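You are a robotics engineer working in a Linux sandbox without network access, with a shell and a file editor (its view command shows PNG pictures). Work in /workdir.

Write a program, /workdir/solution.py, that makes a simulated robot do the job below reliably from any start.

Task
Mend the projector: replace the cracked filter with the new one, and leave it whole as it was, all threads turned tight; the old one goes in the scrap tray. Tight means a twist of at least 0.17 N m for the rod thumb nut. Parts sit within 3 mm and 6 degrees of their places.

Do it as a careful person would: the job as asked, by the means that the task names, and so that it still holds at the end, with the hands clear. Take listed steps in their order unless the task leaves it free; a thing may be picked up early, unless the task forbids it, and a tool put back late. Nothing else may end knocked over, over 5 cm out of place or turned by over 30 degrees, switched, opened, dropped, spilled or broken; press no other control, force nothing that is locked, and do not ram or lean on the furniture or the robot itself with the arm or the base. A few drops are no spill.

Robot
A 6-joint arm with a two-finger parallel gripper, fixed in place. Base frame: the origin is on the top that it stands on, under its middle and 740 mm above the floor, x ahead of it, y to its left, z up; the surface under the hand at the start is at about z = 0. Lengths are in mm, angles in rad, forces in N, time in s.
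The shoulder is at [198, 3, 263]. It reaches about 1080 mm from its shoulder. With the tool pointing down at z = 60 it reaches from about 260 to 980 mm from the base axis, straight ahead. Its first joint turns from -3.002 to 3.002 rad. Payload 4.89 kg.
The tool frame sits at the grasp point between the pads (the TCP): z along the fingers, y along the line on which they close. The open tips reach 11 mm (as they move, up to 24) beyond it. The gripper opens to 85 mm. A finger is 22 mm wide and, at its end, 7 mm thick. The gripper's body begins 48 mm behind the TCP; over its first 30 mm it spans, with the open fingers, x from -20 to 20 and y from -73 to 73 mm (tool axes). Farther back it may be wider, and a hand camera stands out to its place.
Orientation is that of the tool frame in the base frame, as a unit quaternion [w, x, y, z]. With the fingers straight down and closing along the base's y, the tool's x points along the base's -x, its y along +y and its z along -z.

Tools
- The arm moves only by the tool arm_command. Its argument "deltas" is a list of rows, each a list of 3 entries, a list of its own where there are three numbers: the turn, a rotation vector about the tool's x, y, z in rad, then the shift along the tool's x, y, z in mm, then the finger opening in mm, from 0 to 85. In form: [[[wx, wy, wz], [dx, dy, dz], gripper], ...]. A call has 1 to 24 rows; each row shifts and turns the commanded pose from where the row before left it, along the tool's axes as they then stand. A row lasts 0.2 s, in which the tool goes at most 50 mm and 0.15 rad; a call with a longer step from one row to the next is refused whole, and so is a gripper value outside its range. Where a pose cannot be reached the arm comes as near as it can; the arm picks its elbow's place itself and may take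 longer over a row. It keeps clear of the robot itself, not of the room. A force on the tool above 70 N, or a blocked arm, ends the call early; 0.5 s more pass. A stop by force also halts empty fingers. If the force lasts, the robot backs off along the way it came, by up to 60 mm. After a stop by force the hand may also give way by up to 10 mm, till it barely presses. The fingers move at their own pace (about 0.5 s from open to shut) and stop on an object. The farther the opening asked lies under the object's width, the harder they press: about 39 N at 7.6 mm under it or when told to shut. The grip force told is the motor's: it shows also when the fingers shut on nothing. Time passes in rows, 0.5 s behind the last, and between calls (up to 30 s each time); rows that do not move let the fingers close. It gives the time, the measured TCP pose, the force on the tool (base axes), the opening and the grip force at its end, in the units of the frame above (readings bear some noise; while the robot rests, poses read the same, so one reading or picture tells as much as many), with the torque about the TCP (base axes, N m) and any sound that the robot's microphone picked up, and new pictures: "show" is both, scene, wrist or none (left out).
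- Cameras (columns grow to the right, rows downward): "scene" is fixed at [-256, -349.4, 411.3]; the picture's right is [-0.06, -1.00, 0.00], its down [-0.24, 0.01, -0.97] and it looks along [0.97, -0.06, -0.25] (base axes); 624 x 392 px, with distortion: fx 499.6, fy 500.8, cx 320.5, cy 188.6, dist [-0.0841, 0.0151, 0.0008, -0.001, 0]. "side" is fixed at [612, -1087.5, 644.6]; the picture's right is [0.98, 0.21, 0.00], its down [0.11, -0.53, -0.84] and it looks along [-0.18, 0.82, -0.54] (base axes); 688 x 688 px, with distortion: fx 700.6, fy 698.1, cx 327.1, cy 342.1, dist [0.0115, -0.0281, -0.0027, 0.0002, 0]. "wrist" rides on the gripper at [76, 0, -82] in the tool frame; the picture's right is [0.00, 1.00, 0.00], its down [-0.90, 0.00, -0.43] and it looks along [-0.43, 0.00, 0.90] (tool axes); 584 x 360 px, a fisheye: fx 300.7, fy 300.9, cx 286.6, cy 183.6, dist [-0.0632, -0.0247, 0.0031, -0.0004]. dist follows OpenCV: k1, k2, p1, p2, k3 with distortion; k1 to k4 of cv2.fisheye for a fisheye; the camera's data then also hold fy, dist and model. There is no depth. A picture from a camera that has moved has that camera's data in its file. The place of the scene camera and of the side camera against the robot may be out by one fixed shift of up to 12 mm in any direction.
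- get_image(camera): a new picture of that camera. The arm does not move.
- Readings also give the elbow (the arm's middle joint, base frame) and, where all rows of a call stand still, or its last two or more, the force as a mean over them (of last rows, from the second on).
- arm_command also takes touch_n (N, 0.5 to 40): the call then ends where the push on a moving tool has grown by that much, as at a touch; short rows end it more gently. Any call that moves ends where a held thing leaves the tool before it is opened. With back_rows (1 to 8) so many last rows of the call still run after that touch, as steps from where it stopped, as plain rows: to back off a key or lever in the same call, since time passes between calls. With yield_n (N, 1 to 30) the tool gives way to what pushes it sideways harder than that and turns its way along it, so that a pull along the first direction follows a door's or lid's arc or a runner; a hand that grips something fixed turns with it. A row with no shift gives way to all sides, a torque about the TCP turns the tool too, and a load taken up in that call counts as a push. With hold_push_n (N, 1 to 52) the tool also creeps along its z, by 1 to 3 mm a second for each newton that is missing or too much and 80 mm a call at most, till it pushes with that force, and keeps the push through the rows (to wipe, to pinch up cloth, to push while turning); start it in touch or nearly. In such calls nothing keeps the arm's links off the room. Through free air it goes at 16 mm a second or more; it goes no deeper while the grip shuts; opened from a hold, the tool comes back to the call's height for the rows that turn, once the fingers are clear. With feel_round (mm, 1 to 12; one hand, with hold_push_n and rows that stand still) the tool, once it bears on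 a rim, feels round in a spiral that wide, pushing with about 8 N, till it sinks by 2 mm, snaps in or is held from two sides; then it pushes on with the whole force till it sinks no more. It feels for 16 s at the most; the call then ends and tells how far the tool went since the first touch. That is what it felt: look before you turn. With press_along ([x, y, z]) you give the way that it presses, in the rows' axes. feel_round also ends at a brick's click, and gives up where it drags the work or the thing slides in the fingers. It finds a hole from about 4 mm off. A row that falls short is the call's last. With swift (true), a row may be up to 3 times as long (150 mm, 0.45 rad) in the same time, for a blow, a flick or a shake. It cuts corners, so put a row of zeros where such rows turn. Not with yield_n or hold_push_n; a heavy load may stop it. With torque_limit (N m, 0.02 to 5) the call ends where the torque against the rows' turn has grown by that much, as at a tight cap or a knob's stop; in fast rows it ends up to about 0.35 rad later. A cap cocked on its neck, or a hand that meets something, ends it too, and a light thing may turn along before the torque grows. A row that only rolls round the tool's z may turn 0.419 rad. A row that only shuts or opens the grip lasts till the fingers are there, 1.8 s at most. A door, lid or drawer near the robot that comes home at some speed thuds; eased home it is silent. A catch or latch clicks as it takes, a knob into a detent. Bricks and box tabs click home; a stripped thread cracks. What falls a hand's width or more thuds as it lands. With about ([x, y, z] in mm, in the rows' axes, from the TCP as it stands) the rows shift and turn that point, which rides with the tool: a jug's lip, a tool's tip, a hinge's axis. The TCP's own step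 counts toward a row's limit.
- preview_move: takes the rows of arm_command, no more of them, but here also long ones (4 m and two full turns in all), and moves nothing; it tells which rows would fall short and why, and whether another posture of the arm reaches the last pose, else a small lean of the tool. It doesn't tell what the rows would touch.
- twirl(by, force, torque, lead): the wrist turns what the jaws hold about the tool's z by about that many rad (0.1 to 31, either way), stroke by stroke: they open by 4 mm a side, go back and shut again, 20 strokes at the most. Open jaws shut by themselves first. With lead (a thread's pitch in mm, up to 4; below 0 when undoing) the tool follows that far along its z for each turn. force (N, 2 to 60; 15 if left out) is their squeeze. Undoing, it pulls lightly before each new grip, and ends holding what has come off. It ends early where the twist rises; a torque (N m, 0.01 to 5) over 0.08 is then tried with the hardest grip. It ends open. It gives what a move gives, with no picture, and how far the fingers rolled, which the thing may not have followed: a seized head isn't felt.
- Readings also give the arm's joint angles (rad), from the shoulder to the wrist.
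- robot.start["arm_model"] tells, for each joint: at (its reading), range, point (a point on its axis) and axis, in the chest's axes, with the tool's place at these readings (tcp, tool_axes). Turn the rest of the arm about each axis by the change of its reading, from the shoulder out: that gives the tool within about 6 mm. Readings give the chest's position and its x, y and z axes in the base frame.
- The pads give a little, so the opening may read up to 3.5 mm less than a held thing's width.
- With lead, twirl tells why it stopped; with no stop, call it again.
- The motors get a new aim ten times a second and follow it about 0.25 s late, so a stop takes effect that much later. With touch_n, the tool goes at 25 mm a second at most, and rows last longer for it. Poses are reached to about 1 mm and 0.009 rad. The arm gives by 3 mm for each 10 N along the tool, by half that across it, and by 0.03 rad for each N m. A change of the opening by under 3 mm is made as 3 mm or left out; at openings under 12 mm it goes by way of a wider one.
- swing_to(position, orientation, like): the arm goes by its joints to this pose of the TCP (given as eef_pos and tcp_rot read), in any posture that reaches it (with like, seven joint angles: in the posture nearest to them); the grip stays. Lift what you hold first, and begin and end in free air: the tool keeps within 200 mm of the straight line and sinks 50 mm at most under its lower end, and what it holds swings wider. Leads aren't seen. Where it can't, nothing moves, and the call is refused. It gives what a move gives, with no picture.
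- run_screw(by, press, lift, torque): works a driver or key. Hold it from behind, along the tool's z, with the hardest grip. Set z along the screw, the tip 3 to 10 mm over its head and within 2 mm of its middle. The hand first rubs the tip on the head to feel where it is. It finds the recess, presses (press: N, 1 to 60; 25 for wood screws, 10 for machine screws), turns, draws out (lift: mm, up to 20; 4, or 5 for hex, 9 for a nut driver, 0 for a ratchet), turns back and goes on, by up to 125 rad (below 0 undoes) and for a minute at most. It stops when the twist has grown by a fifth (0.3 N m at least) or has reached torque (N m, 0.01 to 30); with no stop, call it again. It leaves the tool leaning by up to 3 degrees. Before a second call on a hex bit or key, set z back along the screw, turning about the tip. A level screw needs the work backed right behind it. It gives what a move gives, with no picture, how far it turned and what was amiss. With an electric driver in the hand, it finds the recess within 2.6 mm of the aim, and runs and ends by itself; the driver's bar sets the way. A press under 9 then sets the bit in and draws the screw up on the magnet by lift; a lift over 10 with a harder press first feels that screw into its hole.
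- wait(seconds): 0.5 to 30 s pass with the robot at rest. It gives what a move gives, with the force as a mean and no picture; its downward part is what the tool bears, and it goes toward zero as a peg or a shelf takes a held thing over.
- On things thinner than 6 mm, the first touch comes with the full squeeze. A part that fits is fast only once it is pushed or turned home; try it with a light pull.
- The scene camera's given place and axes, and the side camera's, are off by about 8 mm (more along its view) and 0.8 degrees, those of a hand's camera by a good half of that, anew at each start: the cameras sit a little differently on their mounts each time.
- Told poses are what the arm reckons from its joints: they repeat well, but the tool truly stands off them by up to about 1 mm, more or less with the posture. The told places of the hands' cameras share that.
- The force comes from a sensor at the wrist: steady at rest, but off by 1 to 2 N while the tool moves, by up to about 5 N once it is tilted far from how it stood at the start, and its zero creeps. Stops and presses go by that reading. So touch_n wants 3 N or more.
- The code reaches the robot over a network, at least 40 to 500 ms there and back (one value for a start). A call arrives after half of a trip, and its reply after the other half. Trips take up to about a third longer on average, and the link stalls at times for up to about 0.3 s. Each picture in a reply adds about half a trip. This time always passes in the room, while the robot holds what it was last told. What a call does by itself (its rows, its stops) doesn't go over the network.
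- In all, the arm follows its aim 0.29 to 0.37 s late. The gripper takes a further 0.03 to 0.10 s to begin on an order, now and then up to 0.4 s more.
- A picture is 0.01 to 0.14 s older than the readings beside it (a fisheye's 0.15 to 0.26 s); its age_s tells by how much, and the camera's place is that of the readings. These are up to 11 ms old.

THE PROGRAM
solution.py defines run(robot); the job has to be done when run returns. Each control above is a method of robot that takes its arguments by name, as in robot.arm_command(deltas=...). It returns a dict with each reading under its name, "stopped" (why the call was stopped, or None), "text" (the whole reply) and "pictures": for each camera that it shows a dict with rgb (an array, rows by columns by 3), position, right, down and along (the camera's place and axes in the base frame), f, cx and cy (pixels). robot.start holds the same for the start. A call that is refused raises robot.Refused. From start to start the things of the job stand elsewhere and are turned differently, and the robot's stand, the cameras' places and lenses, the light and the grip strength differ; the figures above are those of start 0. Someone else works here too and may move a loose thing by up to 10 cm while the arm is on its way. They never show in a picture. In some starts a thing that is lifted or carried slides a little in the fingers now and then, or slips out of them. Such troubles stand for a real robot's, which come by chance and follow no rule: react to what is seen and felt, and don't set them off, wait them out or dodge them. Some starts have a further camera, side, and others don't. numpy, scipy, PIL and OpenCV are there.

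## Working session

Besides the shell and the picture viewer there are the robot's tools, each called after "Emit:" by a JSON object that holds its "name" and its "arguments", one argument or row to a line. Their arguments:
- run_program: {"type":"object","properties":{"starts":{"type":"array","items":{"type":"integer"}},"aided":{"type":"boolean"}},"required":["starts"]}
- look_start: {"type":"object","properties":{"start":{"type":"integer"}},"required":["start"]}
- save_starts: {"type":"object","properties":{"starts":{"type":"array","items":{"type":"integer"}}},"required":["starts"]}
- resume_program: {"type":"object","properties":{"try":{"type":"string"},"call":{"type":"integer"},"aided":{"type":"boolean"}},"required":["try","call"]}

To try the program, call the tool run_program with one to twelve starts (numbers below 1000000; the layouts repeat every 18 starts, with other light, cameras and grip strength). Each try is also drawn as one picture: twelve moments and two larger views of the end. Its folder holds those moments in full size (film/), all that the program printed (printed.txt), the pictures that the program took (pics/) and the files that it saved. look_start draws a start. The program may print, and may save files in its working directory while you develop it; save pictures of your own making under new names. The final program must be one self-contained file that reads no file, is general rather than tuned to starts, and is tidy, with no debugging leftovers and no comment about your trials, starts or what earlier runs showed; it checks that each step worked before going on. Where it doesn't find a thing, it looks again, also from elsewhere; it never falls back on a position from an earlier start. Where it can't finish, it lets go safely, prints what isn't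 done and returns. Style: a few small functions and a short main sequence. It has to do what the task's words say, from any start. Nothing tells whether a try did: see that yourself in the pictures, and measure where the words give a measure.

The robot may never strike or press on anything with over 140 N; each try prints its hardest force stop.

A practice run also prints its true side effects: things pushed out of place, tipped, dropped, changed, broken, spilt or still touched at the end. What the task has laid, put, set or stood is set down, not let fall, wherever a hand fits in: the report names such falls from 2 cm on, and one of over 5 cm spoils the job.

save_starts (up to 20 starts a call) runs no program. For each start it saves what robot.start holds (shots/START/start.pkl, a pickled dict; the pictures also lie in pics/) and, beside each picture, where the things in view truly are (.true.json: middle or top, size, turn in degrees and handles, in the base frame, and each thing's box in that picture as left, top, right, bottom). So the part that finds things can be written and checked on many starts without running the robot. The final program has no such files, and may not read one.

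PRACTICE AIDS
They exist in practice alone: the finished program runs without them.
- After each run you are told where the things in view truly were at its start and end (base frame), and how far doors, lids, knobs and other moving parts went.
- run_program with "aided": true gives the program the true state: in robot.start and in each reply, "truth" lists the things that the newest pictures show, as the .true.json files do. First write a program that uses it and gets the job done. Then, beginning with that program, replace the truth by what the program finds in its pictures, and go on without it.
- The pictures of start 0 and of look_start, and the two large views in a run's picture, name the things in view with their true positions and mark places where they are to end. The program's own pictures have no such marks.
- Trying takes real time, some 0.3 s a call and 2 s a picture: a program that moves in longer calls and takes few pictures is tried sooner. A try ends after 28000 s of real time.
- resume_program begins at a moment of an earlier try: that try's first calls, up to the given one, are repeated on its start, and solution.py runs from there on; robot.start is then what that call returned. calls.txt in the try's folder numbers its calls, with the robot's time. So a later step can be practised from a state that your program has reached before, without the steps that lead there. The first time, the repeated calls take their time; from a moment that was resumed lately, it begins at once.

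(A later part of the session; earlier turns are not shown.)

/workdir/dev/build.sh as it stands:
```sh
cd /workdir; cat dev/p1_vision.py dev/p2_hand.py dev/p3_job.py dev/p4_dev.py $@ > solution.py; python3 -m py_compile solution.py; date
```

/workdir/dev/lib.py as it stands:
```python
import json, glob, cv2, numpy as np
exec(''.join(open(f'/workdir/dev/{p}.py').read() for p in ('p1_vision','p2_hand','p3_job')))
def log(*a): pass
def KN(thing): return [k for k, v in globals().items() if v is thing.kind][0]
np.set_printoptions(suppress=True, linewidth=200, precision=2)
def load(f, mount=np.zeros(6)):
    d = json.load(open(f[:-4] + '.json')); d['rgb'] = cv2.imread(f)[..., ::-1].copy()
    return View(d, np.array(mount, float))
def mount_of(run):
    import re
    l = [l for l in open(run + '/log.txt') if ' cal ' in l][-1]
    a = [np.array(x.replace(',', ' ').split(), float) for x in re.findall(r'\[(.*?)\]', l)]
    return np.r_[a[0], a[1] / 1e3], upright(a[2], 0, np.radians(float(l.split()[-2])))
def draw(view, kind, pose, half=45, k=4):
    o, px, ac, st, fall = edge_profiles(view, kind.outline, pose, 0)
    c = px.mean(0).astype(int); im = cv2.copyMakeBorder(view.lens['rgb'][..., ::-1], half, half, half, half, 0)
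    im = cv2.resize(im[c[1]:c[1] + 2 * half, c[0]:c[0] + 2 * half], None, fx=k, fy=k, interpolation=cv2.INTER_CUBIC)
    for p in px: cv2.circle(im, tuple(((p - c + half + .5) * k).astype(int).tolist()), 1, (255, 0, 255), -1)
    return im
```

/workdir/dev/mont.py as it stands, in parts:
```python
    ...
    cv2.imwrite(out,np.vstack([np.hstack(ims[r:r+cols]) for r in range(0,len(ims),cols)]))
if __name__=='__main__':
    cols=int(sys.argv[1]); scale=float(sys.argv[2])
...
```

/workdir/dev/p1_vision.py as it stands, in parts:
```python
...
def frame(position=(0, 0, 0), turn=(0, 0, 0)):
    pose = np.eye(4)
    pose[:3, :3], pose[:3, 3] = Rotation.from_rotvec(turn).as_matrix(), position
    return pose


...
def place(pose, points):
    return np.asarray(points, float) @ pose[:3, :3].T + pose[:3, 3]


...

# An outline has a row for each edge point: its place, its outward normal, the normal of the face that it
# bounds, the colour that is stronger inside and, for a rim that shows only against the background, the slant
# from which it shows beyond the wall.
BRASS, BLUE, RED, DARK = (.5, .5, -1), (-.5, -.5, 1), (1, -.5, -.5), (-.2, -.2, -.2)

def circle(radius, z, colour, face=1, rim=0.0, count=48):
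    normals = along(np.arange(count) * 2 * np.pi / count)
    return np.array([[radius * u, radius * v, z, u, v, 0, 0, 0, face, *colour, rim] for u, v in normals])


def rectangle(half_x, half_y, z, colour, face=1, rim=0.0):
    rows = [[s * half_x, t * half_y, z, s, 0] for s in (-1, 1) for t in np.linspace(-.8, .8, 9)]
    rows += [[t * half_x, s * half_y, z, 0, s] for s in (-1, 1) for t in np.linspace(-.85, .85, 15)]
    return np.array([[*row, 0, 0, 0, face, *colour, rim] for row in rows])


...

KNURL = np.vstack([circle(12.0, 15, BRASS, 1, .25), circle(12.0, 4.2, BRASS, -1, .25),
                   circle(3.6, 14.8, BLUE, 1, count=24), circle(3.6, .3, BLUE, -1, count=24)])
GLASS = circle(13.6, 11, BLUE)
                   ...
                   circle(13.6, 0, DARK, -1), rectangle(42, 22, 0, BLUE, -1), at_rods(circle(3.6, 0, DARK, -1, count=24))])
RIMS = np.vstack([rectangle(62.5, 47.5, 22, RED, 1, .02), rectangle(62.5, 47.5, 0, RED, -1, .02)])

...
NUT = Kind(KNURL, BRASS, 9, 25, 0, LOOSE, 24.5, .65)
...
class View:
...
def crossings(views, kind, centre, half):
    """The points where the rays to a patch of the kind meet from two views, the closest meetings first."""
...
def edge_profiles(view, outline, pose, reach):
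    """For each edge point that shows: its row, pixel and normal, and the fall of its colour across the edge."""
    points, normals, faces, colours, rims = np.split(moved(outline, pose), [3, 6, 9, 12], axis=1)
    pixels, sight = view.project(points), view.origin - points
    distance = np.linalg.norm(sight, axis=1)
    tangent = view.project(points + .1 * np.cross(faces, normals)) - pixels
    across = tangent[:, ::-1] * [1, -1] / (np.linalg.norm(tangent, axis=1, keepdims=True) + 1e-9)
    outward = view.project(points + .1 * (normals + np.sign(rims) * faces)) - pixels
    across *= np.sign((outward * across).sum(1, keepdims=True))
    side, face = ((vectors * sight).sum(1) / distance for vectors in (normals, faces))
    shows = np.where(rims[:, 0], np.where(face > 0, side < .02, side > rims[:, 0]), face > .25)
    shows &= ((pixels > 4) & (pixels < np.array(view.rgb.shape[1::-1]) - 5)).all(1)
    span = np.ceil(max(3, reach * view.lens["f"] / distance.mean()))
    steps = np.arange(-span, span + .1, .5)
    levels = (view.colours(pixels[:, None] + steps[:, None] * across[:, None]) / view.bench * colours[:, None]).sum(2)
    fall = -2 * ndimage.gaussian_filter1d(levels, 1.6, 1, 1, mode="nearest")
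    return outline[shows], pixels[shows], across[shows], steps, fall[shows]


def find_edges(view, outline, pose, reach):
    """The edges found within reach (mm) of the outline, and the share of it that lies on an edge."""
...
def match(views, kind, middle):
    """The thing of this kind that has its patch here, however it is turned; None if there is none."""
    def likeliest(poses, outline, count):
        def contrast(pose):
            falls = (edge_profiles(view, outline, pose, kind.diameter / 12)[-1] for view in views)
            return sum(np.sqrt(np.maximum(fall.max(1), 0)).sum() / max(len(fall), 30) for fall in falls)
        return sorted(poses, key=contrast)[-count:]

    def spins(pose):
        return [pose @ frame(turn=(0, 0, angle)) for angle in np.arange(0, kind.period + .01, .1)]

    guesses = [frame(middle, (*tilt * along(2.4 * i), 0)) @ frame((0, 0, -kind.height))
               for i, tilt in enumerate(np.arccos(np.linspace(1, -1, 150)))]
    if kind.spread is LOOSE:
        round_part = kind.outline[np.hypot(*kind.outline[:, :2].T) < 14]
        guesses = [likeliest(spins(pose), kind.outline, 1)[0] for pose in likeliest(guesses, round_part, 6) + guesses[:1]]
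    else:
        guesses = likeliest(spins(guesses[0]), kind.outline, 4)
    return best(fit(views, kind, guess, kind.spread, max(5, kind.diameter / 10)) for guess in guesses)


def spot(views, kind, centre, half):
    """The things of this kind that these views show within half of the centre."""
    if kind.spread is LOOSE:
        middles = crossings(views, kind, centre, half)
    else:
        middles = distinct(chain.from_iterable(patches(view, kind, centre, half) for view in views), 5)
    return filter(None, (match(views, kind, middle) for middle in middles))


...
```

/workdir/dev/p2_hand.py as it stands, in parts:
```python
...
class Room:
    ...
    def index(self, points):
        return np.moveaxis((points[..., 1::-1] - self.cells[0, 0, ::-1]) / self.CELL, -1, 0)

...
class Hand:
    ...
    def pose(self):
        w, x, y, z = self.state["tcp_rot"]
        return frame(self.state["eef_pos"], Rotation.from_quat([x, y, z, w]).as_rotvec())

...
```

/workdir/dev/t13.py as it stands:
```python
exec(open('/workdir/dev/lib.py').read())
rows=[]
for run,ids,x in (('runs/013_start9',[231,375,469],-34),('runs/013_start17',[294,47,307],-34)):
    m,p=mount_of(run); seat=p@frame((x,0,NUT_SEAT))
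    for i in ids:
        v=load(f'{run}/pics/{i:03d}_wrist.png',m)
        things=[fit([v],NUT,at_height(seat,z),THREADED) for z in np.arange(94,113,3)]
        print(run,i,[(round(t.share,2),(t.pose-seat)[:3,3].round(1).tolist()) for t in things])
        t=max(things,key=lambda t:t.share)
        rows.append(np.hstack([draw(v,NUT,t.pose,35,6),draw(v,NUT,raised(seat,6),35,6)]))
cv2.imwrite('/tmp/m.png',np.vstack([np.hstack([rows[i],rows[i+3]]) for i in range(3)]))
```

View /tmp/m.png

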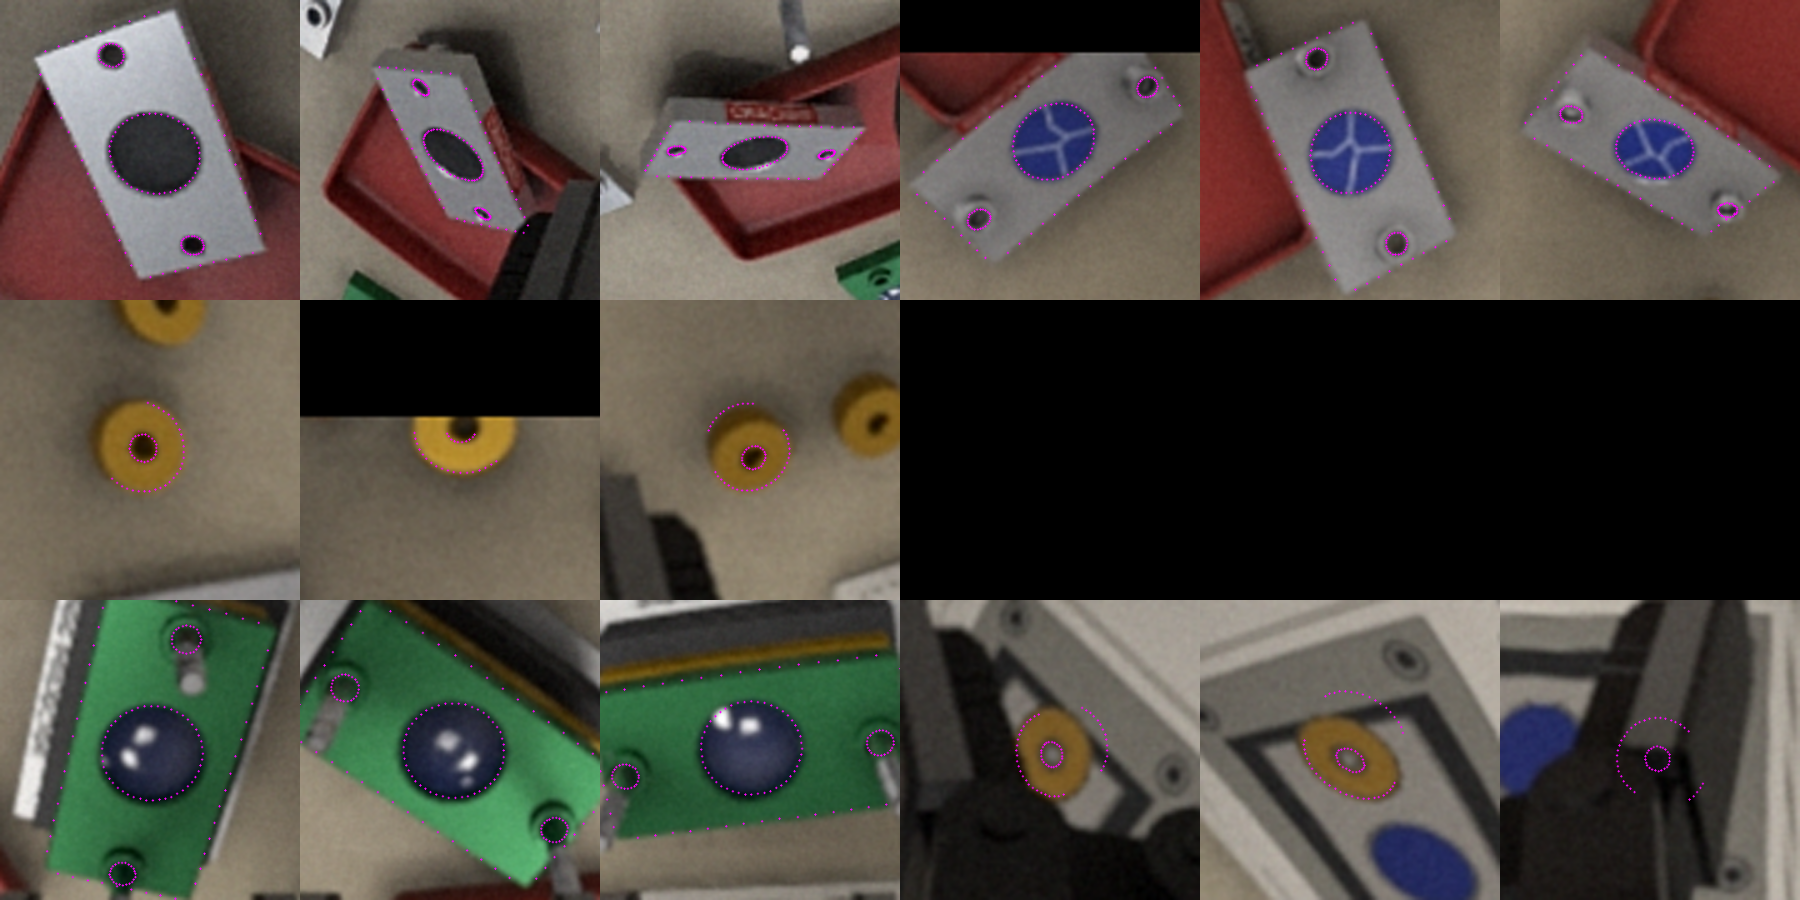

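```bash
cd /workdir && ls runs/013_start9/pics | grep png | tr '\n' ' '; echo; ls runs/013_start17/pics | grep png | tr '\n' ' '; grep -n "show" runs/013_start9/calls.txt | sed -n 40,60p | cut -c1-150
```

```text
000_scene.png 000_side.png 000_wrist.png 003_wrist.png 007_wrist.png 011_wrist.png 015_wrist.png 019_wrist.png 022_wrist.png 026_wrist.png 030_wrist.png 034_wrist.png 038_wrist.png 057_wrist.png 061_wrist.png 064_wrist.png 068_wrist.png 086_wrist.png 089_wrist.png 092_wrist.png 096_wrist.png 099_wrist.png 102_wrist.png 105_wrist.png 109_wrist.png 119_wrist.png 126_wrist.png 130_wrist.png 133_wrist.png 136_wrist.png 139_wrist.png 142_wrist.png 146_wrist.png 149_wrist.png 152_wrist.png 155_wrist.png 158_wrist.png 161_wrist.png 165_wrist.png 168_wrist.png 171_wrist.png 174_wrist.png 177_wrist.png 180_wrist.png 184_wrist.png 187_wrist.png 190_wrist.png 195_wrist.png 206_wrist.png 214_wrist.png 217_wrist.png 220_wrist.png 223_wrist.png 227_wrist.png 230_wrist.png 233_wrist.png 238_wrist.png 249_wrist.png 257_wrist.png 260_wrist.png 274_wrist.png 277_wrist.png 280_wrist.png 284_wrist.png 287_wrist.png 292_wrist.png 297_wrist.png 310_wrist.png 314_wrist.png 317_wrist.png 320_wrist.png 323_wrist.png 326_wrist.png 348_wrist.png 363_wrist.png 366_wrist.png 369_wrist.png 373_wrist.png 376_wrist.png 379_wrist.png 385_wrist.png 395_wrist.png 406_wrist.png 409_wrist.png 427_wrist.png 430_wrist.png 442_wrist.png 445_wrist.png 468_wrist.png 471_wrist.png 474_wrist.png 477_wrist.png 480_wrist.png 484_wrist.png 488_wrist.png 498_wrist.png 506_wrist.png 509_wrist.png 525_wrist.png 528_wrist.png 531_wrist.png 534_wrist.png 537_wrist.png 540_wrist.png 544_wrist.png 553_wrist.png 556_wrist.png 559_wrist.png 562_wrist.png 566_wrist.png 569_wrist.png 579_wrist.png 592_wrist.png 595_wrist.png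 598_wrist.png 608_wrist.png 617_wrist.png 626_wrist.png 632_wrist.png 635_wrist.png 638_wrist.png 642_wrist.png 662_wrist.png 665_wrist.png 668_wrist.png 678_wrist.png 687_wrist.png 697_wrist.png 701_wrist.png 
000_scene.png 000_side.png 000_wrist.png 003_wrist.png 007_wrist.png 011_wrist.png 014_wrist.png 018_wrist.png 021_wrist.png 025_wrist.png 028_wrist.png 032_wrist.png 036_wrist.png 060_wrist.png 074_wrist.png 077_wrist.png 080_wrist.png 083_wrist.png 110_wrist.png 113_wrist.png 116_wrist.png 119_wrist.png 122_wrist.png 126_wrist.png 129_wrist.png 133_wrist.png 146_wrist.png 149_wrist.png 153_wrist.png 156_wrist.png 159_wrist.png 162_wrist.png 165_wrist.png 168_wrist.png 171_wrist.png 174_wrist.png 178_wrist.png 181_wrist.png 186_wrist.png 196_wrist.png 203_wrist.png 206_wrist.png 210_wrist.png 213_wrist.png 216_wrist.png 219_wrist.png 222_wrist.png 225_wrist.png 228_wrist.png 231_wrist.png 234_wrist.png 237_wrist.png 241_wrist.png 244_wrist.png 247_wrist.png 250_wrist.png 253_wrist.png 256_wrist.png 261_wrist.png 272_wrist.png 281_wrist.png 284_wrist.png 287_wrist.png 290_wrist.png 293_wrist.png 296_wrist.png 299_wrist.png 303_wrist.png 311_wrist.png 319_wrist.png 334_wrist.png 337_wrist.png 340_wrist.png 343_wrist.png 346_wrist.png 349_wrist.png 353_wrist.png 357_wrist.png 366_wrist.png 369_wrist.png 372_wrist.png 376_wrist.png 379_wrist.png 382_wrist.png 386_wrist.png 404_wrist.png 407_wrist.png 410_wrist.png 413_wrist.png 416_wrist.png 419_wrist.png 424_wrist.png 438_wrist.png 441_wrist.png 444_wrist.png 447_wrist.png 450_wrist.png 453_wrist.png 457_wrist.png 465_wrist.png 474_wrist.png 492_wrist.png 
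```

```bash
cd /workdir && export OMP_NUM_THREADS=1 && cat >> dev/lib.py <<'E'
def pic(run, call):
    shows=[int(l.split()[0]) for l in open(run+'/trace.txt') if "'show': 'wrist'" in l]
    files=sorted(glob.glob(run+'/pics/*_wrist.png'),key=lambda f:int(f.split('/')[-1].split('_')[0]))[1:]
    return files[shows.index(call)]
E
sed -i "s|load(f'{run}/pics/{i:03d}_wrist.png',m)|load(pic(run,i),m)|" dev/t13.py; python3 dev/t13.py
```

```text
runs/013_start9 231 [(np.float64(0.75), [0.8, 0.9, 10.4]), (np.float64(0.75), [0.8, 0.9, 10.4]), (np.float64(0.75), [0.8, 1.0, 10.4]), (np.float64(0.75), [0.8, 1.0, 10.4]), (np.float64(0.75), [0.8, 1.0, 10.5]), (np.float64(0.75), [0.8, 1.0, 10.5]), (np.float64(0.73), [0.8, 1.0, 10.5])]
runs/013_start9 375 [(np.float64(0.73), [1.0, 1.5, 11.0]), (np.float64(0.73), [1.0, 1.5, 11.0]), (np.float64(0.73), [1.0, 1.5, 11.1]), (np.float64(0.73), [1.0, 1.5, 11.1]), (np.float64(0.73), [1.1, 1.6, 11.2]), (np.float64(0.73), [1.1, 1.6, 11.2]), (np.float64(0.73), [1.1, 1.6, 11.2])]
runs/013_start9 469 [(np.float64(0.73), [0.9, 1.3, 10.2]), (np.float64(0.73), [0.9, 1.4, 10.2]), (np.float64(0.73), [0.9, 1.3, 10.2]), (np.float64(0.73), [0.9, 1.4, 10.3]), (np.float64(0.73), [1.0, 1.4, 10.3]), (np.float64(0.73), [1.0, 1.4, 10.3]), (np.float64(0.73), [0.9, 1.4, 10.2])]
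runs/013_start17 294 [(np.float64(0.92), [0.3, -0.6, 4.3]), (np.float64(0.92), [0.3, -0.6, 4.3]), (np.float64(0.92), [0.3, -0.6, 4.4]), (np.float64(0.92), [0.3, -0.6, 4.4]), (np.float64(0.92), [0.3, -0.6, 4.4]), (np.float64(0.92), [0.3, -0.6, 4.4]), (np.float64(0.92), [0.3, -0.6, 4.4])]
runs/013_start17 47 [(np.float64(0.78), [0.4, -0.4, 4.5]), (np.float64(0.78), [0.4, -0.4, 4.5]), (np.float64(0.78), [0.4, -0.4, 4.6]), (np.float64(0.78), [0.4, -0.4, 4.6]), (np.float64(0.78), [0.4, -0.4, 4.5]), (np.float64(0.78), [0.4, -0.4, 4.6]), (np.float64(0.78), [0.4, -0.4, 4.5])]
runs/013_start17 307 [(np.float64(1.0), [0.2, -0.4, -1.2]), (np.float64(1.0), [0.2, -0.4, -1.2]), (np.float64(1.0), [0.2, -0.4, -1.2]), (np.float64(1.0), [0.2, -0.4, -1.1]), (np.float64(1.0), [0.2, -0.4, -1.1]), (np.float64(1.0), [0.2, -0.4, -1.1]), (np.float64(0.09), [-9.3, 18.2, 60.7])]
```

View /tmp/m.png

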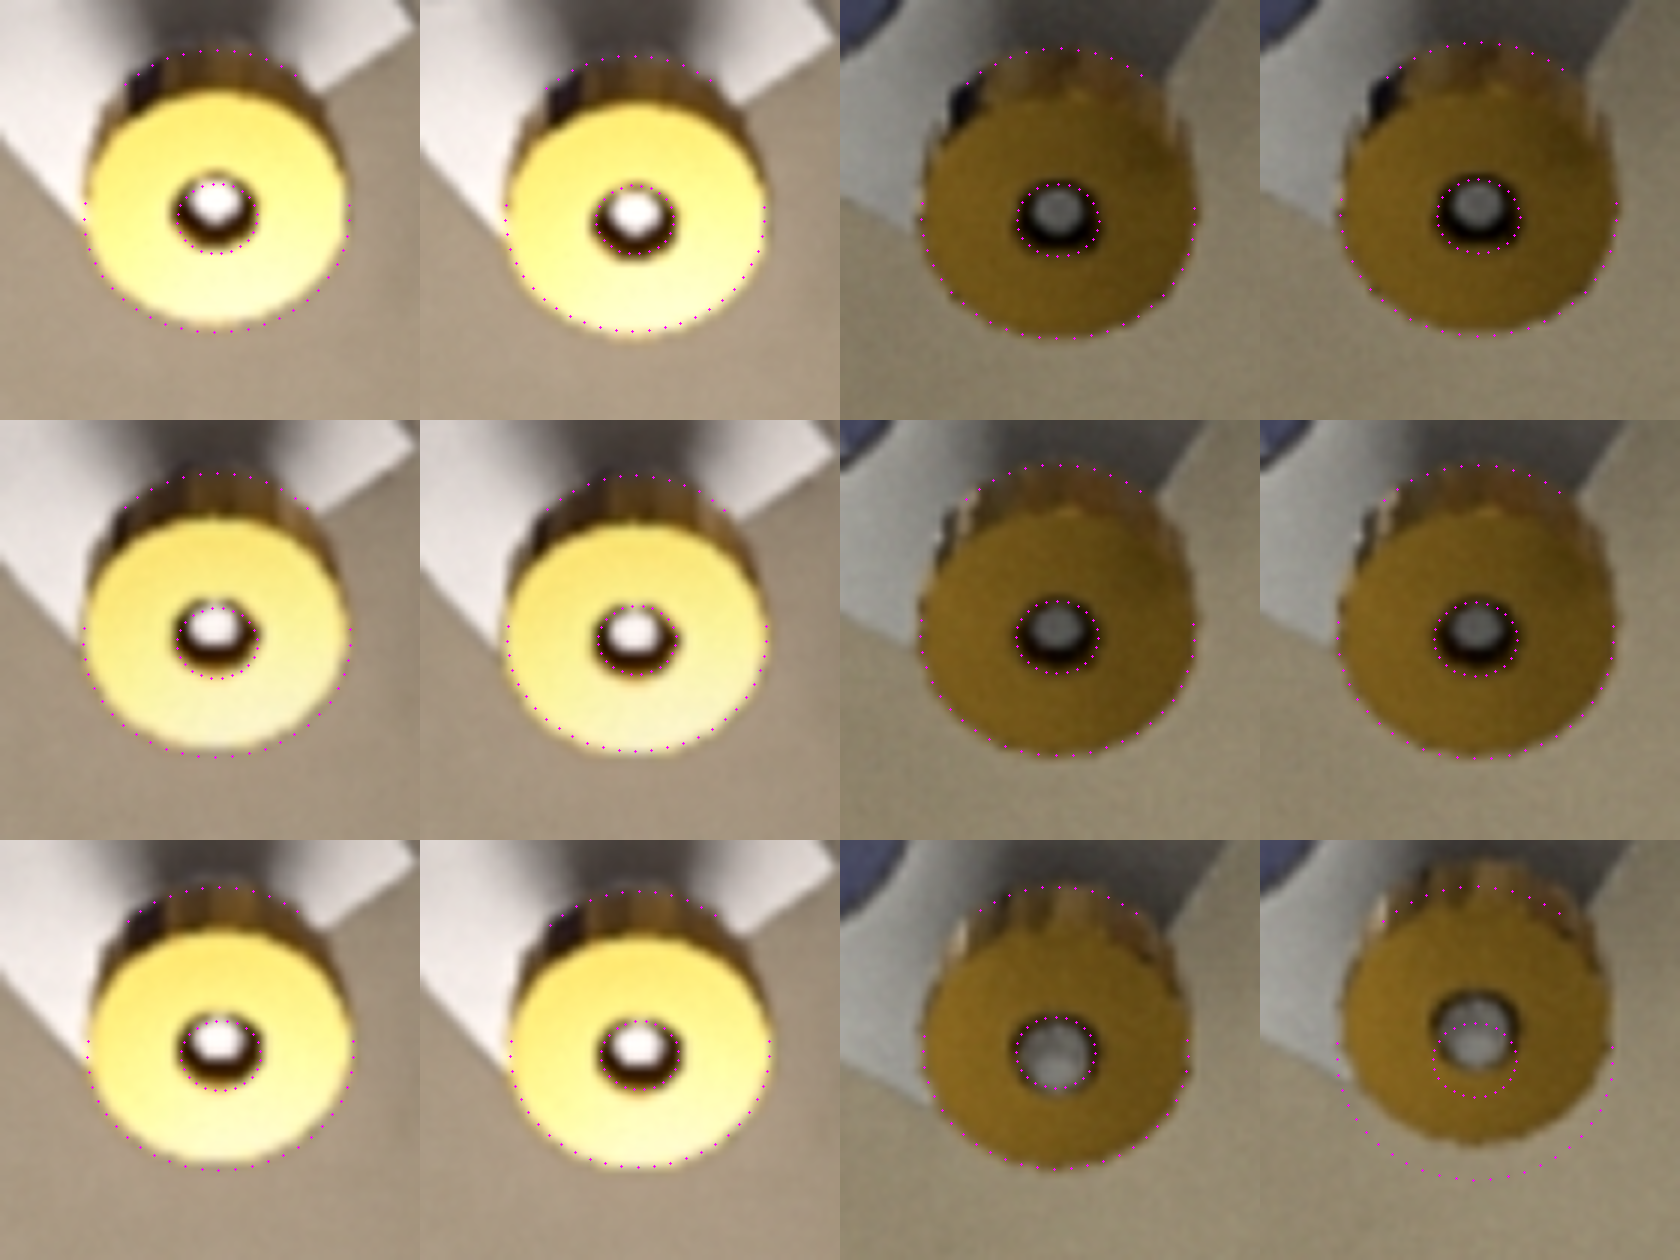

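```bash
cd /workdir && grep -v "travel\|costs\|PREVIEW\|on rods" runs/013_start9/log.txt | sed 's/array//g' | cut -c1-260 | sed -n 40,150p
```

```text
#178 696s grip 44.1 34.7 [0.8, 1.3, 10.8]
#182 704s in hand [ 0.06 -0.05 24.39] -0.08 0.75 was [-0.09  0.04 25.01]
#185 710s slide on -0.09 [0.13 0.17] [0.6, -1.1, 0.6]
#187 713s == fit_filter []
#190 717s == fit_nut [-34.0]
#208 749s seen nut NUT [ 228.77 -396.38   -0.13] [2.87 0.2 ] 0.96 lead [ 229.26 -396.72]
#208 749s TRUTH [['new filte', [258.0, -285.0, 85.0], -89.0, 0], ['rod thumb', [345.0, -224.0, 8.0], 19.0, 0], ['rod thumb', [229.0, -396.0, 8.0], -15.0, 0], ['cracked f', [314.0, -445.0, 13.0], -90.0, 0]]
#213 758s hover 1.0 [ 0.07  0.34 -0.39] [ 228.69 -395.99   26.2 ] [129.46   0.  ]
#218 766s straddle 0.3 [ 0.31 -0.51  0.3 ]
#219 767s grip 24.4 35.3 [0.6, -1.0, 1.0]
#223 775s in hand [ 0.41 -0.22 26.21] -0.19 0.97 was [ 0.17  0.   26.53]
#226 780s slide on -0.01 [ 0.04 -0.29] [0.9, -0.9, 0.9]
#228 783s == fit_nut [-34.0]
#239 800s straddle 0.15 [ 0.07 -0.19  0.15]
#240 823s twirl it has come off its thread and is still held -5.76 [258.4, -319.3, 136.4]
#241 824s grip 24.8 42.0 [-0.1, -0.7, -0.2]
#244 831s SOUND {'heard': 'thud'}
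#244 831s INDUCED DROP [219.8, -384.7, 102.9]
#244 831s SETBACK the part slipped out of the fingers
#244 831s == fit_nut [-34.0]
#264 870s seen nut NUT [ 213.27 -324.26    2.35] [28.31 -5.84] 0.75 lead [ 207.76 -325.69]
#264 870s TRUTH [['new filte', [258.0, -285.0, 85.0], -89.0, 0], ['rod thumb', [345.0, -224.0, 8.0], 19.0, 0], ['rod thumb', [208.0, -326.0, 10.0], -29.0, 166], ['cracked f', [314.0, -445.0, 13.0], -90.0, 0]]
#269 881s hover 0.84 [-1.7  -1.93 -5.21] [ 209.61 -325.27   27.74] [-147.41    0.  ]
#271 885s straddle 1.06 [ 0.19 -0.23  1.06]
#272 887s grip 25.2 41.7 [-0.3, -1.5, 3.2]
#277 901s set down -0.79 [141.0, -403.9, 28.1] 27.95
#279 904s == fit_nut [-34.0]
#297 938s seen nut NUT [ 148.3  -394.35   14.86] [179.39 107.86] 0.99 lead [ 148.64 -394.13]
#297 938s TRUTH [['new filte', [258.0, -285.0, 85.0], -89.0, 0], ['rod thumb', [345.0, -224.0, 8.0], 19.0, 0], ['rod thumb', [148.0, -394.0, 8.0], -161.0, 180], ['cracked f', [314.0, -445.0, 13.0], -90.0, 0]]
#319 954s hover 1.0 [-0.12 -0.48 -0.  ] [ 148.71 -391.08   28.51] [83.41 17.19]
#322 960s straddle 0.09 [-0.21 -0.32  0.09]
#323 961s grip 24.8 42.1 [0.9, -1.4, 0.8]
#328 974s set down 0.28 [54.7, -420.1, 22.7] 57.3
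#330 976s == fit_nut [-34.0]
#349 1012s seen nut NUT [ 345.05 -224.16   -0.64] [ 1.18 -0.16] 0.99 lead [ 344.68 -224.22]
#349 1012s TRUTH [['new filte', [258.0, -285.0, 85.0], -89.0, 0], ['rod thumb', [345.0, -224.0, 8.0], 19.0, 0], ['rod thumb', [44.0, -406.0, 12.0], -167.0, 90], ['cracked f', [314.0, -445.0, 13.0], -90.0, 0]]
#354 1023s hover 1.0 [-0.42  0.07 -0.28] [ 344.91 -224.25   25.7 ] [17.17  0.  ]
#359 1032s straddle 0.0 [-0.21 -0.15 -0.  ]
#360 1033s grip 25.2 41.4 [0.2, -0.9, 0.8]
#364 1042s in hand [ 0.32 -0.44 25.5 ] 0.02 0.91 was [ 0.13 -0.06 26.34]
#370 1050s slide on -0.1 [-0.43  0.04] [0.8, -0.8, 0.8]
#372 1053s == fit_nut [-34.0]
#386 1073s straddle 0.27 [-0.33  0.21  0.27]
#387 1136s twirl None -7.21 [258.1, -318.9, 131.9]
#388 1222s twirl None -9.48 [257.9, -319.1, 133.7]
#389 1252s twirl it turns too hard, or the strokes slip, at about 0.51 N m -2.39 [257.6, -318.9, 133.8]
#391 1254s SETBACK the nut does not come off
#391 1254s == fit_nut [-34.0]
#402 1272s straddle 0.55 [ 0.27 -0.09  0.55]
#403 1305s twirl it turns too hard, or the strokes slip, at about 0.48 N m -3.12 [258.3, -319.2, 132.1]
#405 1308s SETBACK the nut does not come off
#405 1308s == fit_nut [-34.0]
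#418 1328s straddle 0.43 [-0.13 -0.39  0.43]
#419 1391s twirl None -7.21 [258.5, -319.0, 132.3]
#420 1476s twirl None -9.48 [257.5, -318.3, 133.8]
#421 1508s twirl it has come off its thread and is still held -4.89 [257.8, -319.2, 140.6]
#422 1509s grip 24.8 41.9 [0.3, -0.2, -1.7]
#427 1520s INDUCED DROP [384.5, -300.2, 34.2]
#427 1520s set down 8.25 [384.5, -300.2, 34.2] 1.34
#429 1522s == fit_nut [-34.0]
#447 1558s seen nut NUT [ 385.51 -301.54   -0.94] [ 3.6  -0.14] 0.98 lead [ 385.36 -301.28]
#447 1558s TRUTH [['new filte', [258.0, -285.0, 85.0], -89.0, 0], ['rod thumb', [385.0, -301.0, 8.0], 170.0, 0], ['rod thumb', [44.0, -406.0, 12.0], -167.0, 90], ['cracked f', [314.0, -445.0, 13.0], -90.0, 0]]
#451 1565s hover 1.0 [-0.15  0.18  0.08] [ 385.14 -301.2    25.39] [154.12   0.  ]
#456 1574s straddle 0.41 [-0.04 -0.2   0.41]
#457 1576s grip 24.8 40.7 [0.3, 0.1, -0.5]
#461 1583s in hand [-0.56 -0.32 25.58] -0.06 0.92 was [-0.09  0.07 26.54]
#464 1588s slide on -0.48 [ 0.06 -0.59] [0.6, -0.8, -0.1]
#466 1591s == fit_nut [-34.0]
#479 1610s straddle 0.25 [ 0.17  0.01 -0.25]
#480 1645s twirl it has come off its thread and is still held -5.76 [258.2, -319.1, 135.9]
#481 1646s grip 24.8 41.8 [-0.1, 0.0, -1.0]
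#484 1654s INDUCED DROP [180.4, -485.5, 67.8]
#484 1654s SETBACK the part slipped out of the fingers
#484 1654s == fit_nut [-34.0]
#502 1688s seen nut NUT [ 183.42 -481.23   -0.45] [2.12 0.  ] 0.99 lead [ 183.64 -481.78]
#502 1688s TRUTH [['new filte', [258.0, -285.0, 85.0], -89.0, 0], ['rod thumb', [183.0, -480.0, 8.0], 90.0, 0], ['rod thumb', [44.0, -406.0, 12.0], -167.0, 90], ['cracked f', [314.0, -445.0, 13.0], -90.0, 0]]
#506 1695s hover 1.0 [ 0.11  0.11 -0.54] [ 183.39 -480.93   25.9 ] [123.23   0.  ]
#508 1700s straddle 0.6 [ 0.11 -0.07  0.6 ]
#509 1701s grip 24.8 35.5 [0.1, -0.3, 0.5]
#512 1708s SOUND {'heard': 'thud'}
#512 1708s INDUCED DROP [253.4, -339.0, 152.2]
#512 1708s SETBACK the part slipped out of the fingers
#512 1708s == fit_nut [-34.0]
#530 1740s seen nut NUT [ 319.16 -203.43   14.98] [179.62 -62.06] 0.98 lead [ 324.57 -198.76]
#530 1740s TRUTH [['new filte', [258.0, -285.0, 85.0], -89.0, 0], ['rod thumb', [319.0, -203.0, 8.0], -180.0, 180], ['rod thumb', [44.0, -406.0, 12.0], -167.0, 90], ['cracked f', [314.0, -446.0, 13.0], -90.0, 0]]
#540 1758s hover 0.79 [-0.31 -0.07 -0.24] [ 326.01 -195.54   28.31] [49.31 34.38]
#542 1763s straddle 0.59 [-0.01 -0.16  0.59]
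#543 1764s grip 24.8 41.9 [-0.5, 0.4, 1.0]
#548 1777s set down -0.2 [391.4, -170.6, 22.3] 57.3
#550 1780s == fit_nut [-34.0]
#598 1848s seen nut NUT [ 400.72 -159.64   12.12] [ 90.75 -25.5 ] 0.86 lead [ 408.1  -148.43]
#598 1848s TRUTH [['new filte', [258.0, -285.0, 85.0], -89.0, 0], ['rod thumb', [404.0, -152.0, 13.0], 155.0, 90], ['rod thumb', [44.0, -406.0, 12.0], -167.0, 90], ['cracked f', [314.0, -446.0, 13.0], -90.0, 0]]
#602 1856s hover 0.58 [ 0.26  1.1  -1.9 ] [ 404.56 -149.05   30.46] [-97.85  17.19]
#604 1860s straddle 0.34 [ 0.54 -0.35  0.34]
#605 1862s grip 26.9 41.8 [1.0, 0.4, 0.9]
#616 1877s set down -1.07 [435.4, -115.6, 29.3] 37.82
#618 1879s == fit_nut [-34.0]
#656 1929s seen nut NUT [  41.48 -395.09   12.94] [90.32 12.72] 0.79 lead [  43.52 -406.94]
#656 1929s TRUTH [['new filte', [258.0, -285.0, 85.0], -89.0, 0], ['rod thumb', [438.0, -116.0, 8.0], 123.0, 0], ['rod thumb', [44.0, -406.0, 12.0], -167.0, 90], ['cracked f', [314.0, -446.0, 13.0], -90.0, 0]]
#660 1936s hover 0.89 [-0.56 -0.33 -0.92] [  45.54 -413.09   29.25] [102.7   34.38]
#662 1941s straddle 0.35 [ 0.26 -0.31 -0.35]
#663 1943s grip 24.4 41.4 [-1.4, 1.0, -0.3]
#680 1961s set down -0.37 [53.8, -502.7, 26.0] 34.38
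#682 1964s == withdraw []
```

```bash
cd /workdir && export OMP_NUM_THREADS=1 && cat > dev/t12.py <<'E'
exec(open('/workdir/dev/lib.py').read())
import time
def last_views(run,call,n=3):
    m,p=mount_of(run)
    shows=[int(l.split()[0]) for l in open(run+'/trace.txt') if "'show': 'wrist'" in l]
    i=shows.index(call)
    return [load(pic(run,c),m) for c in shows[i-n+1:i+1]]
def test(run,call,kind,xy,half=30):
    views=last_views(run,call)
    t0=time.time(); cr=crossings(views,kind,xy,half); out=[]
    k0=kind._replace(least=0)
    for c in cr:
        t=match(views,k0,c); print('  ',c,t and (place(t.pose,(0,0,7.5)),t.pose[:3,2],round(t.share,2),[round(find_edges(v,kind.outline,t.pose,0)[1],2) for v in views]))
        if t: out.append(t)
    print(run,call,len(cr),'%.1fs'%(time.time()-t0))
    if out:
        t=max(out,key=lambda t:t.share); row=[]
        for v in views:
            try: row.append(draw(v,kind,t.pose,30 if kind.period==0 else 60,5 if kind.period==0 else 3))
            except Exception as e: row.append(np.zeros((360,360,3),np.uint8))
        return np.hstack([cv2.resize(r,(300,300)) for r in row])
    return np.zeros((300,900,3),np.uint8)
CASES=[('runs/013_start9',656,(44,-406)),('runs/013_start9',598,(404,-152)),('runs/013_start17',390,(788,100)),
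  ('runs/013_start9',264,(208,-326)),('runs/013_start9',297,(148,-394)),('runs/013_start9',530,(319,-203)),
  ('runs/013_start9',208,(229,-396)),('runs/013_start17',354,(757,113))]
if __name__=='__main__':
    rows=[test(r,c,NUT,xy) for r,c,xy in CASES]
    cv2.imwrite('/tmp/m.png',np.vstack([np.hstack(rows[i:i+2]) for i in range(0,len(rows),2)]))
E
python3 dev/t12.py
```

```text
   [  44.43 -406.26   13.  ] (array([  43.13, -402.41,   12.91]), array([ 0.22, -0.98, -0.01]), np.float64(0.78), [np.float64(0.73), np.float64(0.82), np.float64(0.33)])
runs/013_start9 656 1 0.5s
   [ 404.68 -151.83   12.  ] (array([ 403.89, -152.85,   12.02]), array([ 0.42,  0.91, -0.01]), np.float64(0.85), [np.float64(0.68), np.float64(0.92), np.float64(0.77)])
runs/013_start9 598 1 0.5s
   [788.3  100.91  15.  ] (array([789.3 ,  99.15,  12.44]), array([-0.31,  0.95, -0.04]), np.float64(0.76), [np.float64(0.65), np.float64(0.86), np.float64(0.49)])
runs/013_start17 390 1 0.5s
   [ 207.88 -325.58   12.  ] (array([ 209.87, -325.27,    8.93]), array([-0.46, -0.12,  0.88]), np.float64(0.74), [np.float64(0.73), np.float64(0.69), np.float64(0.75)])
   [ 210.79 -324.9     4.  ] (array([ 208.46, -325.94,   10.03]), array([ 0.25, -0.01, -0.97]), np.float64(0.92), [np.float64(0.83), np.float64(0.8), np.float64(1.0)])
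runs/013_start9 264 2 1.2s
   [ 148.33 -394.37    8.  ] (array([ 148.33, -394.43,    7.36]), array([ 0.  , -0.01, -1.  ]), np.float64(0.99), [np.float64(0.89), np.float64(0.98), np.float64(1.0)])
runs/013_start9 297 1 0.6s
   [ 319.17 -203.29    8.  ] (array([ 319.2 , -203.46,    7.48]), array([ 0.01, -0.  , -1.  ]), np.float64(0.98), [np.float64(0.97), np.float64(0.9), np.float64(1.0)])
runs/013_start9 530 1 0.6s
   [ 228.77 -395.67   12.  ] (array([ 228.67, -396.  ,    7.37]), array([-0.  ,  0.05,  1.  ]), np.float64(0.94), [np.float64(0.82), np.float64(1.0), np.float64(0.88)])
runs/013_start9 208 1 0.5s
   [757.99 112.63   8.  ] (array([757.79, 112.48,   7.59]), array([ 0.02, -0.  , -1.  ]), np.float64(1.0), [np.float64(1.0), np.float64(1.0), np.float64(0.97)])
runs/013_start17 354 1 0.5s
```

View /tmp/m.png

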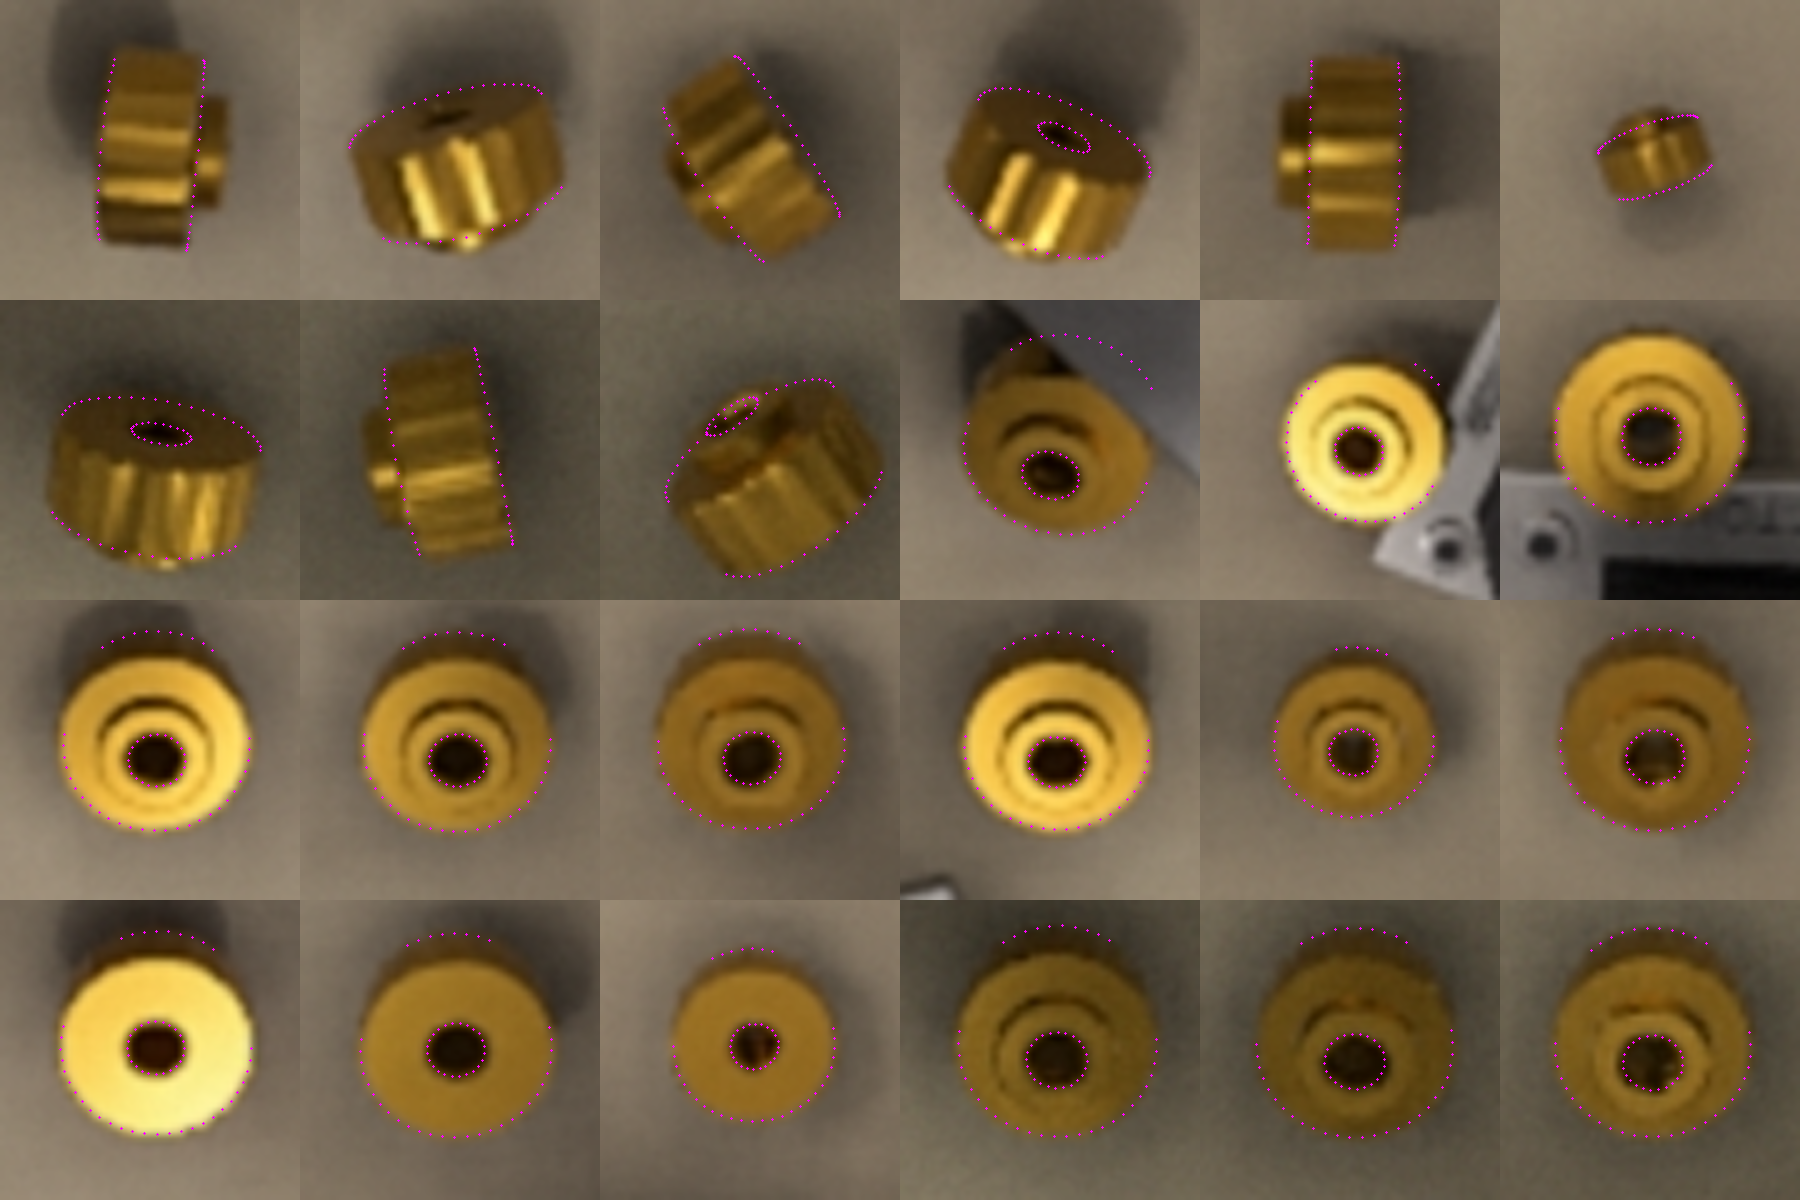

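```bash
cd /workdir && export OMP_NUM_THREADS=1 && cp dev/p1_vision.py dev/v3_p1.py && cp dev/p2_hand.py dev/v3_p2.py && cp dev/p3_job.py dev/v3_p3.py && python3 - <<'E'
s=open('dev/p1_vision.py').read()
s=s.replace('''# An outline has a row for each edge point: its place, its outward normal, the normal of the face that it
# bounds, the colour that is stronger inside and, for a rim that shows only against the background, the slant
# from which it shows beyond the wall.''','''# An outline has a row for each edge point: its place, its outward normal, the normal of the face that it
# bounds, the colour that is stronger inside and, for a rim that shows only against the background, the slants
# of view from which it does so, with its face turned toward the camera and away from it.''')
s=s.replace("def circle(radius, z, colour, face=1, rim=0.0, count=48):","def circle(radius, z, colour, face=1, rim=(0, 0), count=48):")
s=s.replace("face, *colour, rim] for u, v","face, *colour, *rim] for u, v")
s=s.replace("def rectangle(half_x, half_y, z, colour, face=1, rim=0.0):","def rectangle(half_x, half_y, z, colour, face=1, rim=(0, 0)):")
s=s.replace("face, *colour, rim] for row","face, *colour, *rim] for row")
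s=s.replace('''KNURL = np.vstack([circle(12.0, 15, BRASS, 1, .25), circle(12.0, 4.2, BRASS, -1, .25),
                   circle(3.6, 14.8, BLUE, 1, count=24), circle(3.6, .3, BLUE, -1, count=24)])''','''KNURL = np.vstack([circle(12, 15, BRASS, 1, (.02, .25)), circle(12, 4.2, BRASS, -1, (.02, .25)),
                   circle(6.6, 0, BRASS, -1, (-.8, .8), 72),
                   circle(3.6, 14.8, BLUE, 1, count=24), circle(3.6, .3, BLUE, -1, count=24)])''')
s=s.replace("RIMS = np.vstack([rectangle(62.5, 47.5, 22, RED, 1, .02), rectangle(62.5, 47.5, 0, RED, -1, .02)])","RIMS = np.vstack([rectangle(62.5, 47.5, 22, RED, 1, (.02, .02)), rectangle(62.5, 47.5, 0, RED, -1, (.02, .02))])")
s=s.replace("(normals + np.sign(rims) * faces)","(normals + np.sign(rims[:, 1:]) * faces)")
s=s.replace("shows = np.where(rims[:, 0], np.where(face > 0, side < .02, side > rims[:, 0]), face > .25)","shows = np.where(rims[:, 1], np.where(face > 0, side < rims[:, 0], side > rims[:, 1]), face > .25)")
s=s.replace('''        guesses = [likeliest(spins(pose), kind.outline, 1)[0] for pose in likeliest(guesses, round_part, 6) + guesses[:1]]
''','''        guesses = likeliest(guesses, round_part, 6) + guesses[:1]
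        guesses = [likeliest(spins(pose), kind.outline, 1)[0] for pose in guesses]
        guesses += [pose @ frame((0, 0, 2 * kind.height), (np.pi, 0, 0)) for pose in guesses if kind is NUT]
''')
s=s.replace('''    """The things of this kind that these views show within half of the centre."""''','''    """The things of this kind that these views show within half of the centre, the best matches first."""''')
s=s.replace("    return filter(None, (match(views, kind, middle) for middle in middles))","    return sorted(filter(None, (match(views, kind, middle) for middle in middles)), key=lambda thing: -thing.share)")
open('dev/p1_vision.py','w').write(s)
E
sed -i 's/    k0=kind._replace(least=0)/    k0=kind/' dev/t12.py; python3 dev/t12.py
```

```text
   [  44.43 -406.26   13.  ] (array([  44.17, -406.3 ,   13.1 ]), array([-0.22,  0.98,  0.02]), np.float64(0.7), [np.float64(0.85), np.float64(0.56), np.float64(0.41)])
runs/013_start9 656 1 0.9s
   [ 404.68 -151.83   12.  ] (array([ 403.94, -152.74,   12.27]), array([ 0.42,  0.91, -0.01]), np.float64(0.88), [np.float64(0.72), np.float64(0.96), np.float64(0.8)])
runs/013_start9 598 1 0.8s
   [788.3  100.91  15.  ] (array([789.29,  99.28,  12.43]), array([-0.32,  0.95, -0.04]), np.float64(0.83), [np.float64(0.78), np.float64(0.88), np.float64(0.59)])
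runs/013_start17 390 1 0.9s
   [ 207.88 -325.58   12.  ] (array([ 208.46, -325.89,   10.04]), array([ 0.25, -0.01, -0.97]), np.float64(0.92), [np.float64(0.83), np.float64(0.72), np.float64(1.0)])
   [ 210.79 -324.9     4.  ] (array([ 208.45, -325.92,   10.02]), array([ 0.25, -0.01, -0.97]), np.float64(0.92), [np.float64(0.83), np.float64(0.77), np.float64(1.0)])
runs/013_start9 264 2 1.8s
   [ 148.33 -394.37    8.  ] (array([ 148.33, -394.43,    7.36]), array([ 0.  , -0.01, -1.  ]), np.float64(0.99), [np.float64(0.89), np.float64(0.98), np.float64(1.0)])
runs/013_start9 297 1 1.0s
   [ 319.17 -203.29    8.  ] (array([ 319.2 , -203.46,    7.48]), array([ 0.01, -0.  , -1.  ]), np.float64(0.98), [np.float64(0.97), np.float64(0.9), np.float64(1.0)])
runs/013_start9 530 1 0.9s
   [ 228.77 -395.67   12.  ] (array([ 228.62, -396.01,    7.37]), array([0.  , 0.05, 1.  ]), np.float64(0.92), [np.float64(0.82), np.float64(1.0), np.float64(0.85)])
runs/013_start9 208 1 0.8s
   [757.99 112.63   8.  ] (array([757.79, 112.48,   7.59]), array([ 0.02, -0.  , -1.  ]), np.float64(1.0), [np.float64(1.0), np.float64(1.0), np.float64(0.97)])
runs/013_start17 354 1 0.8s
```

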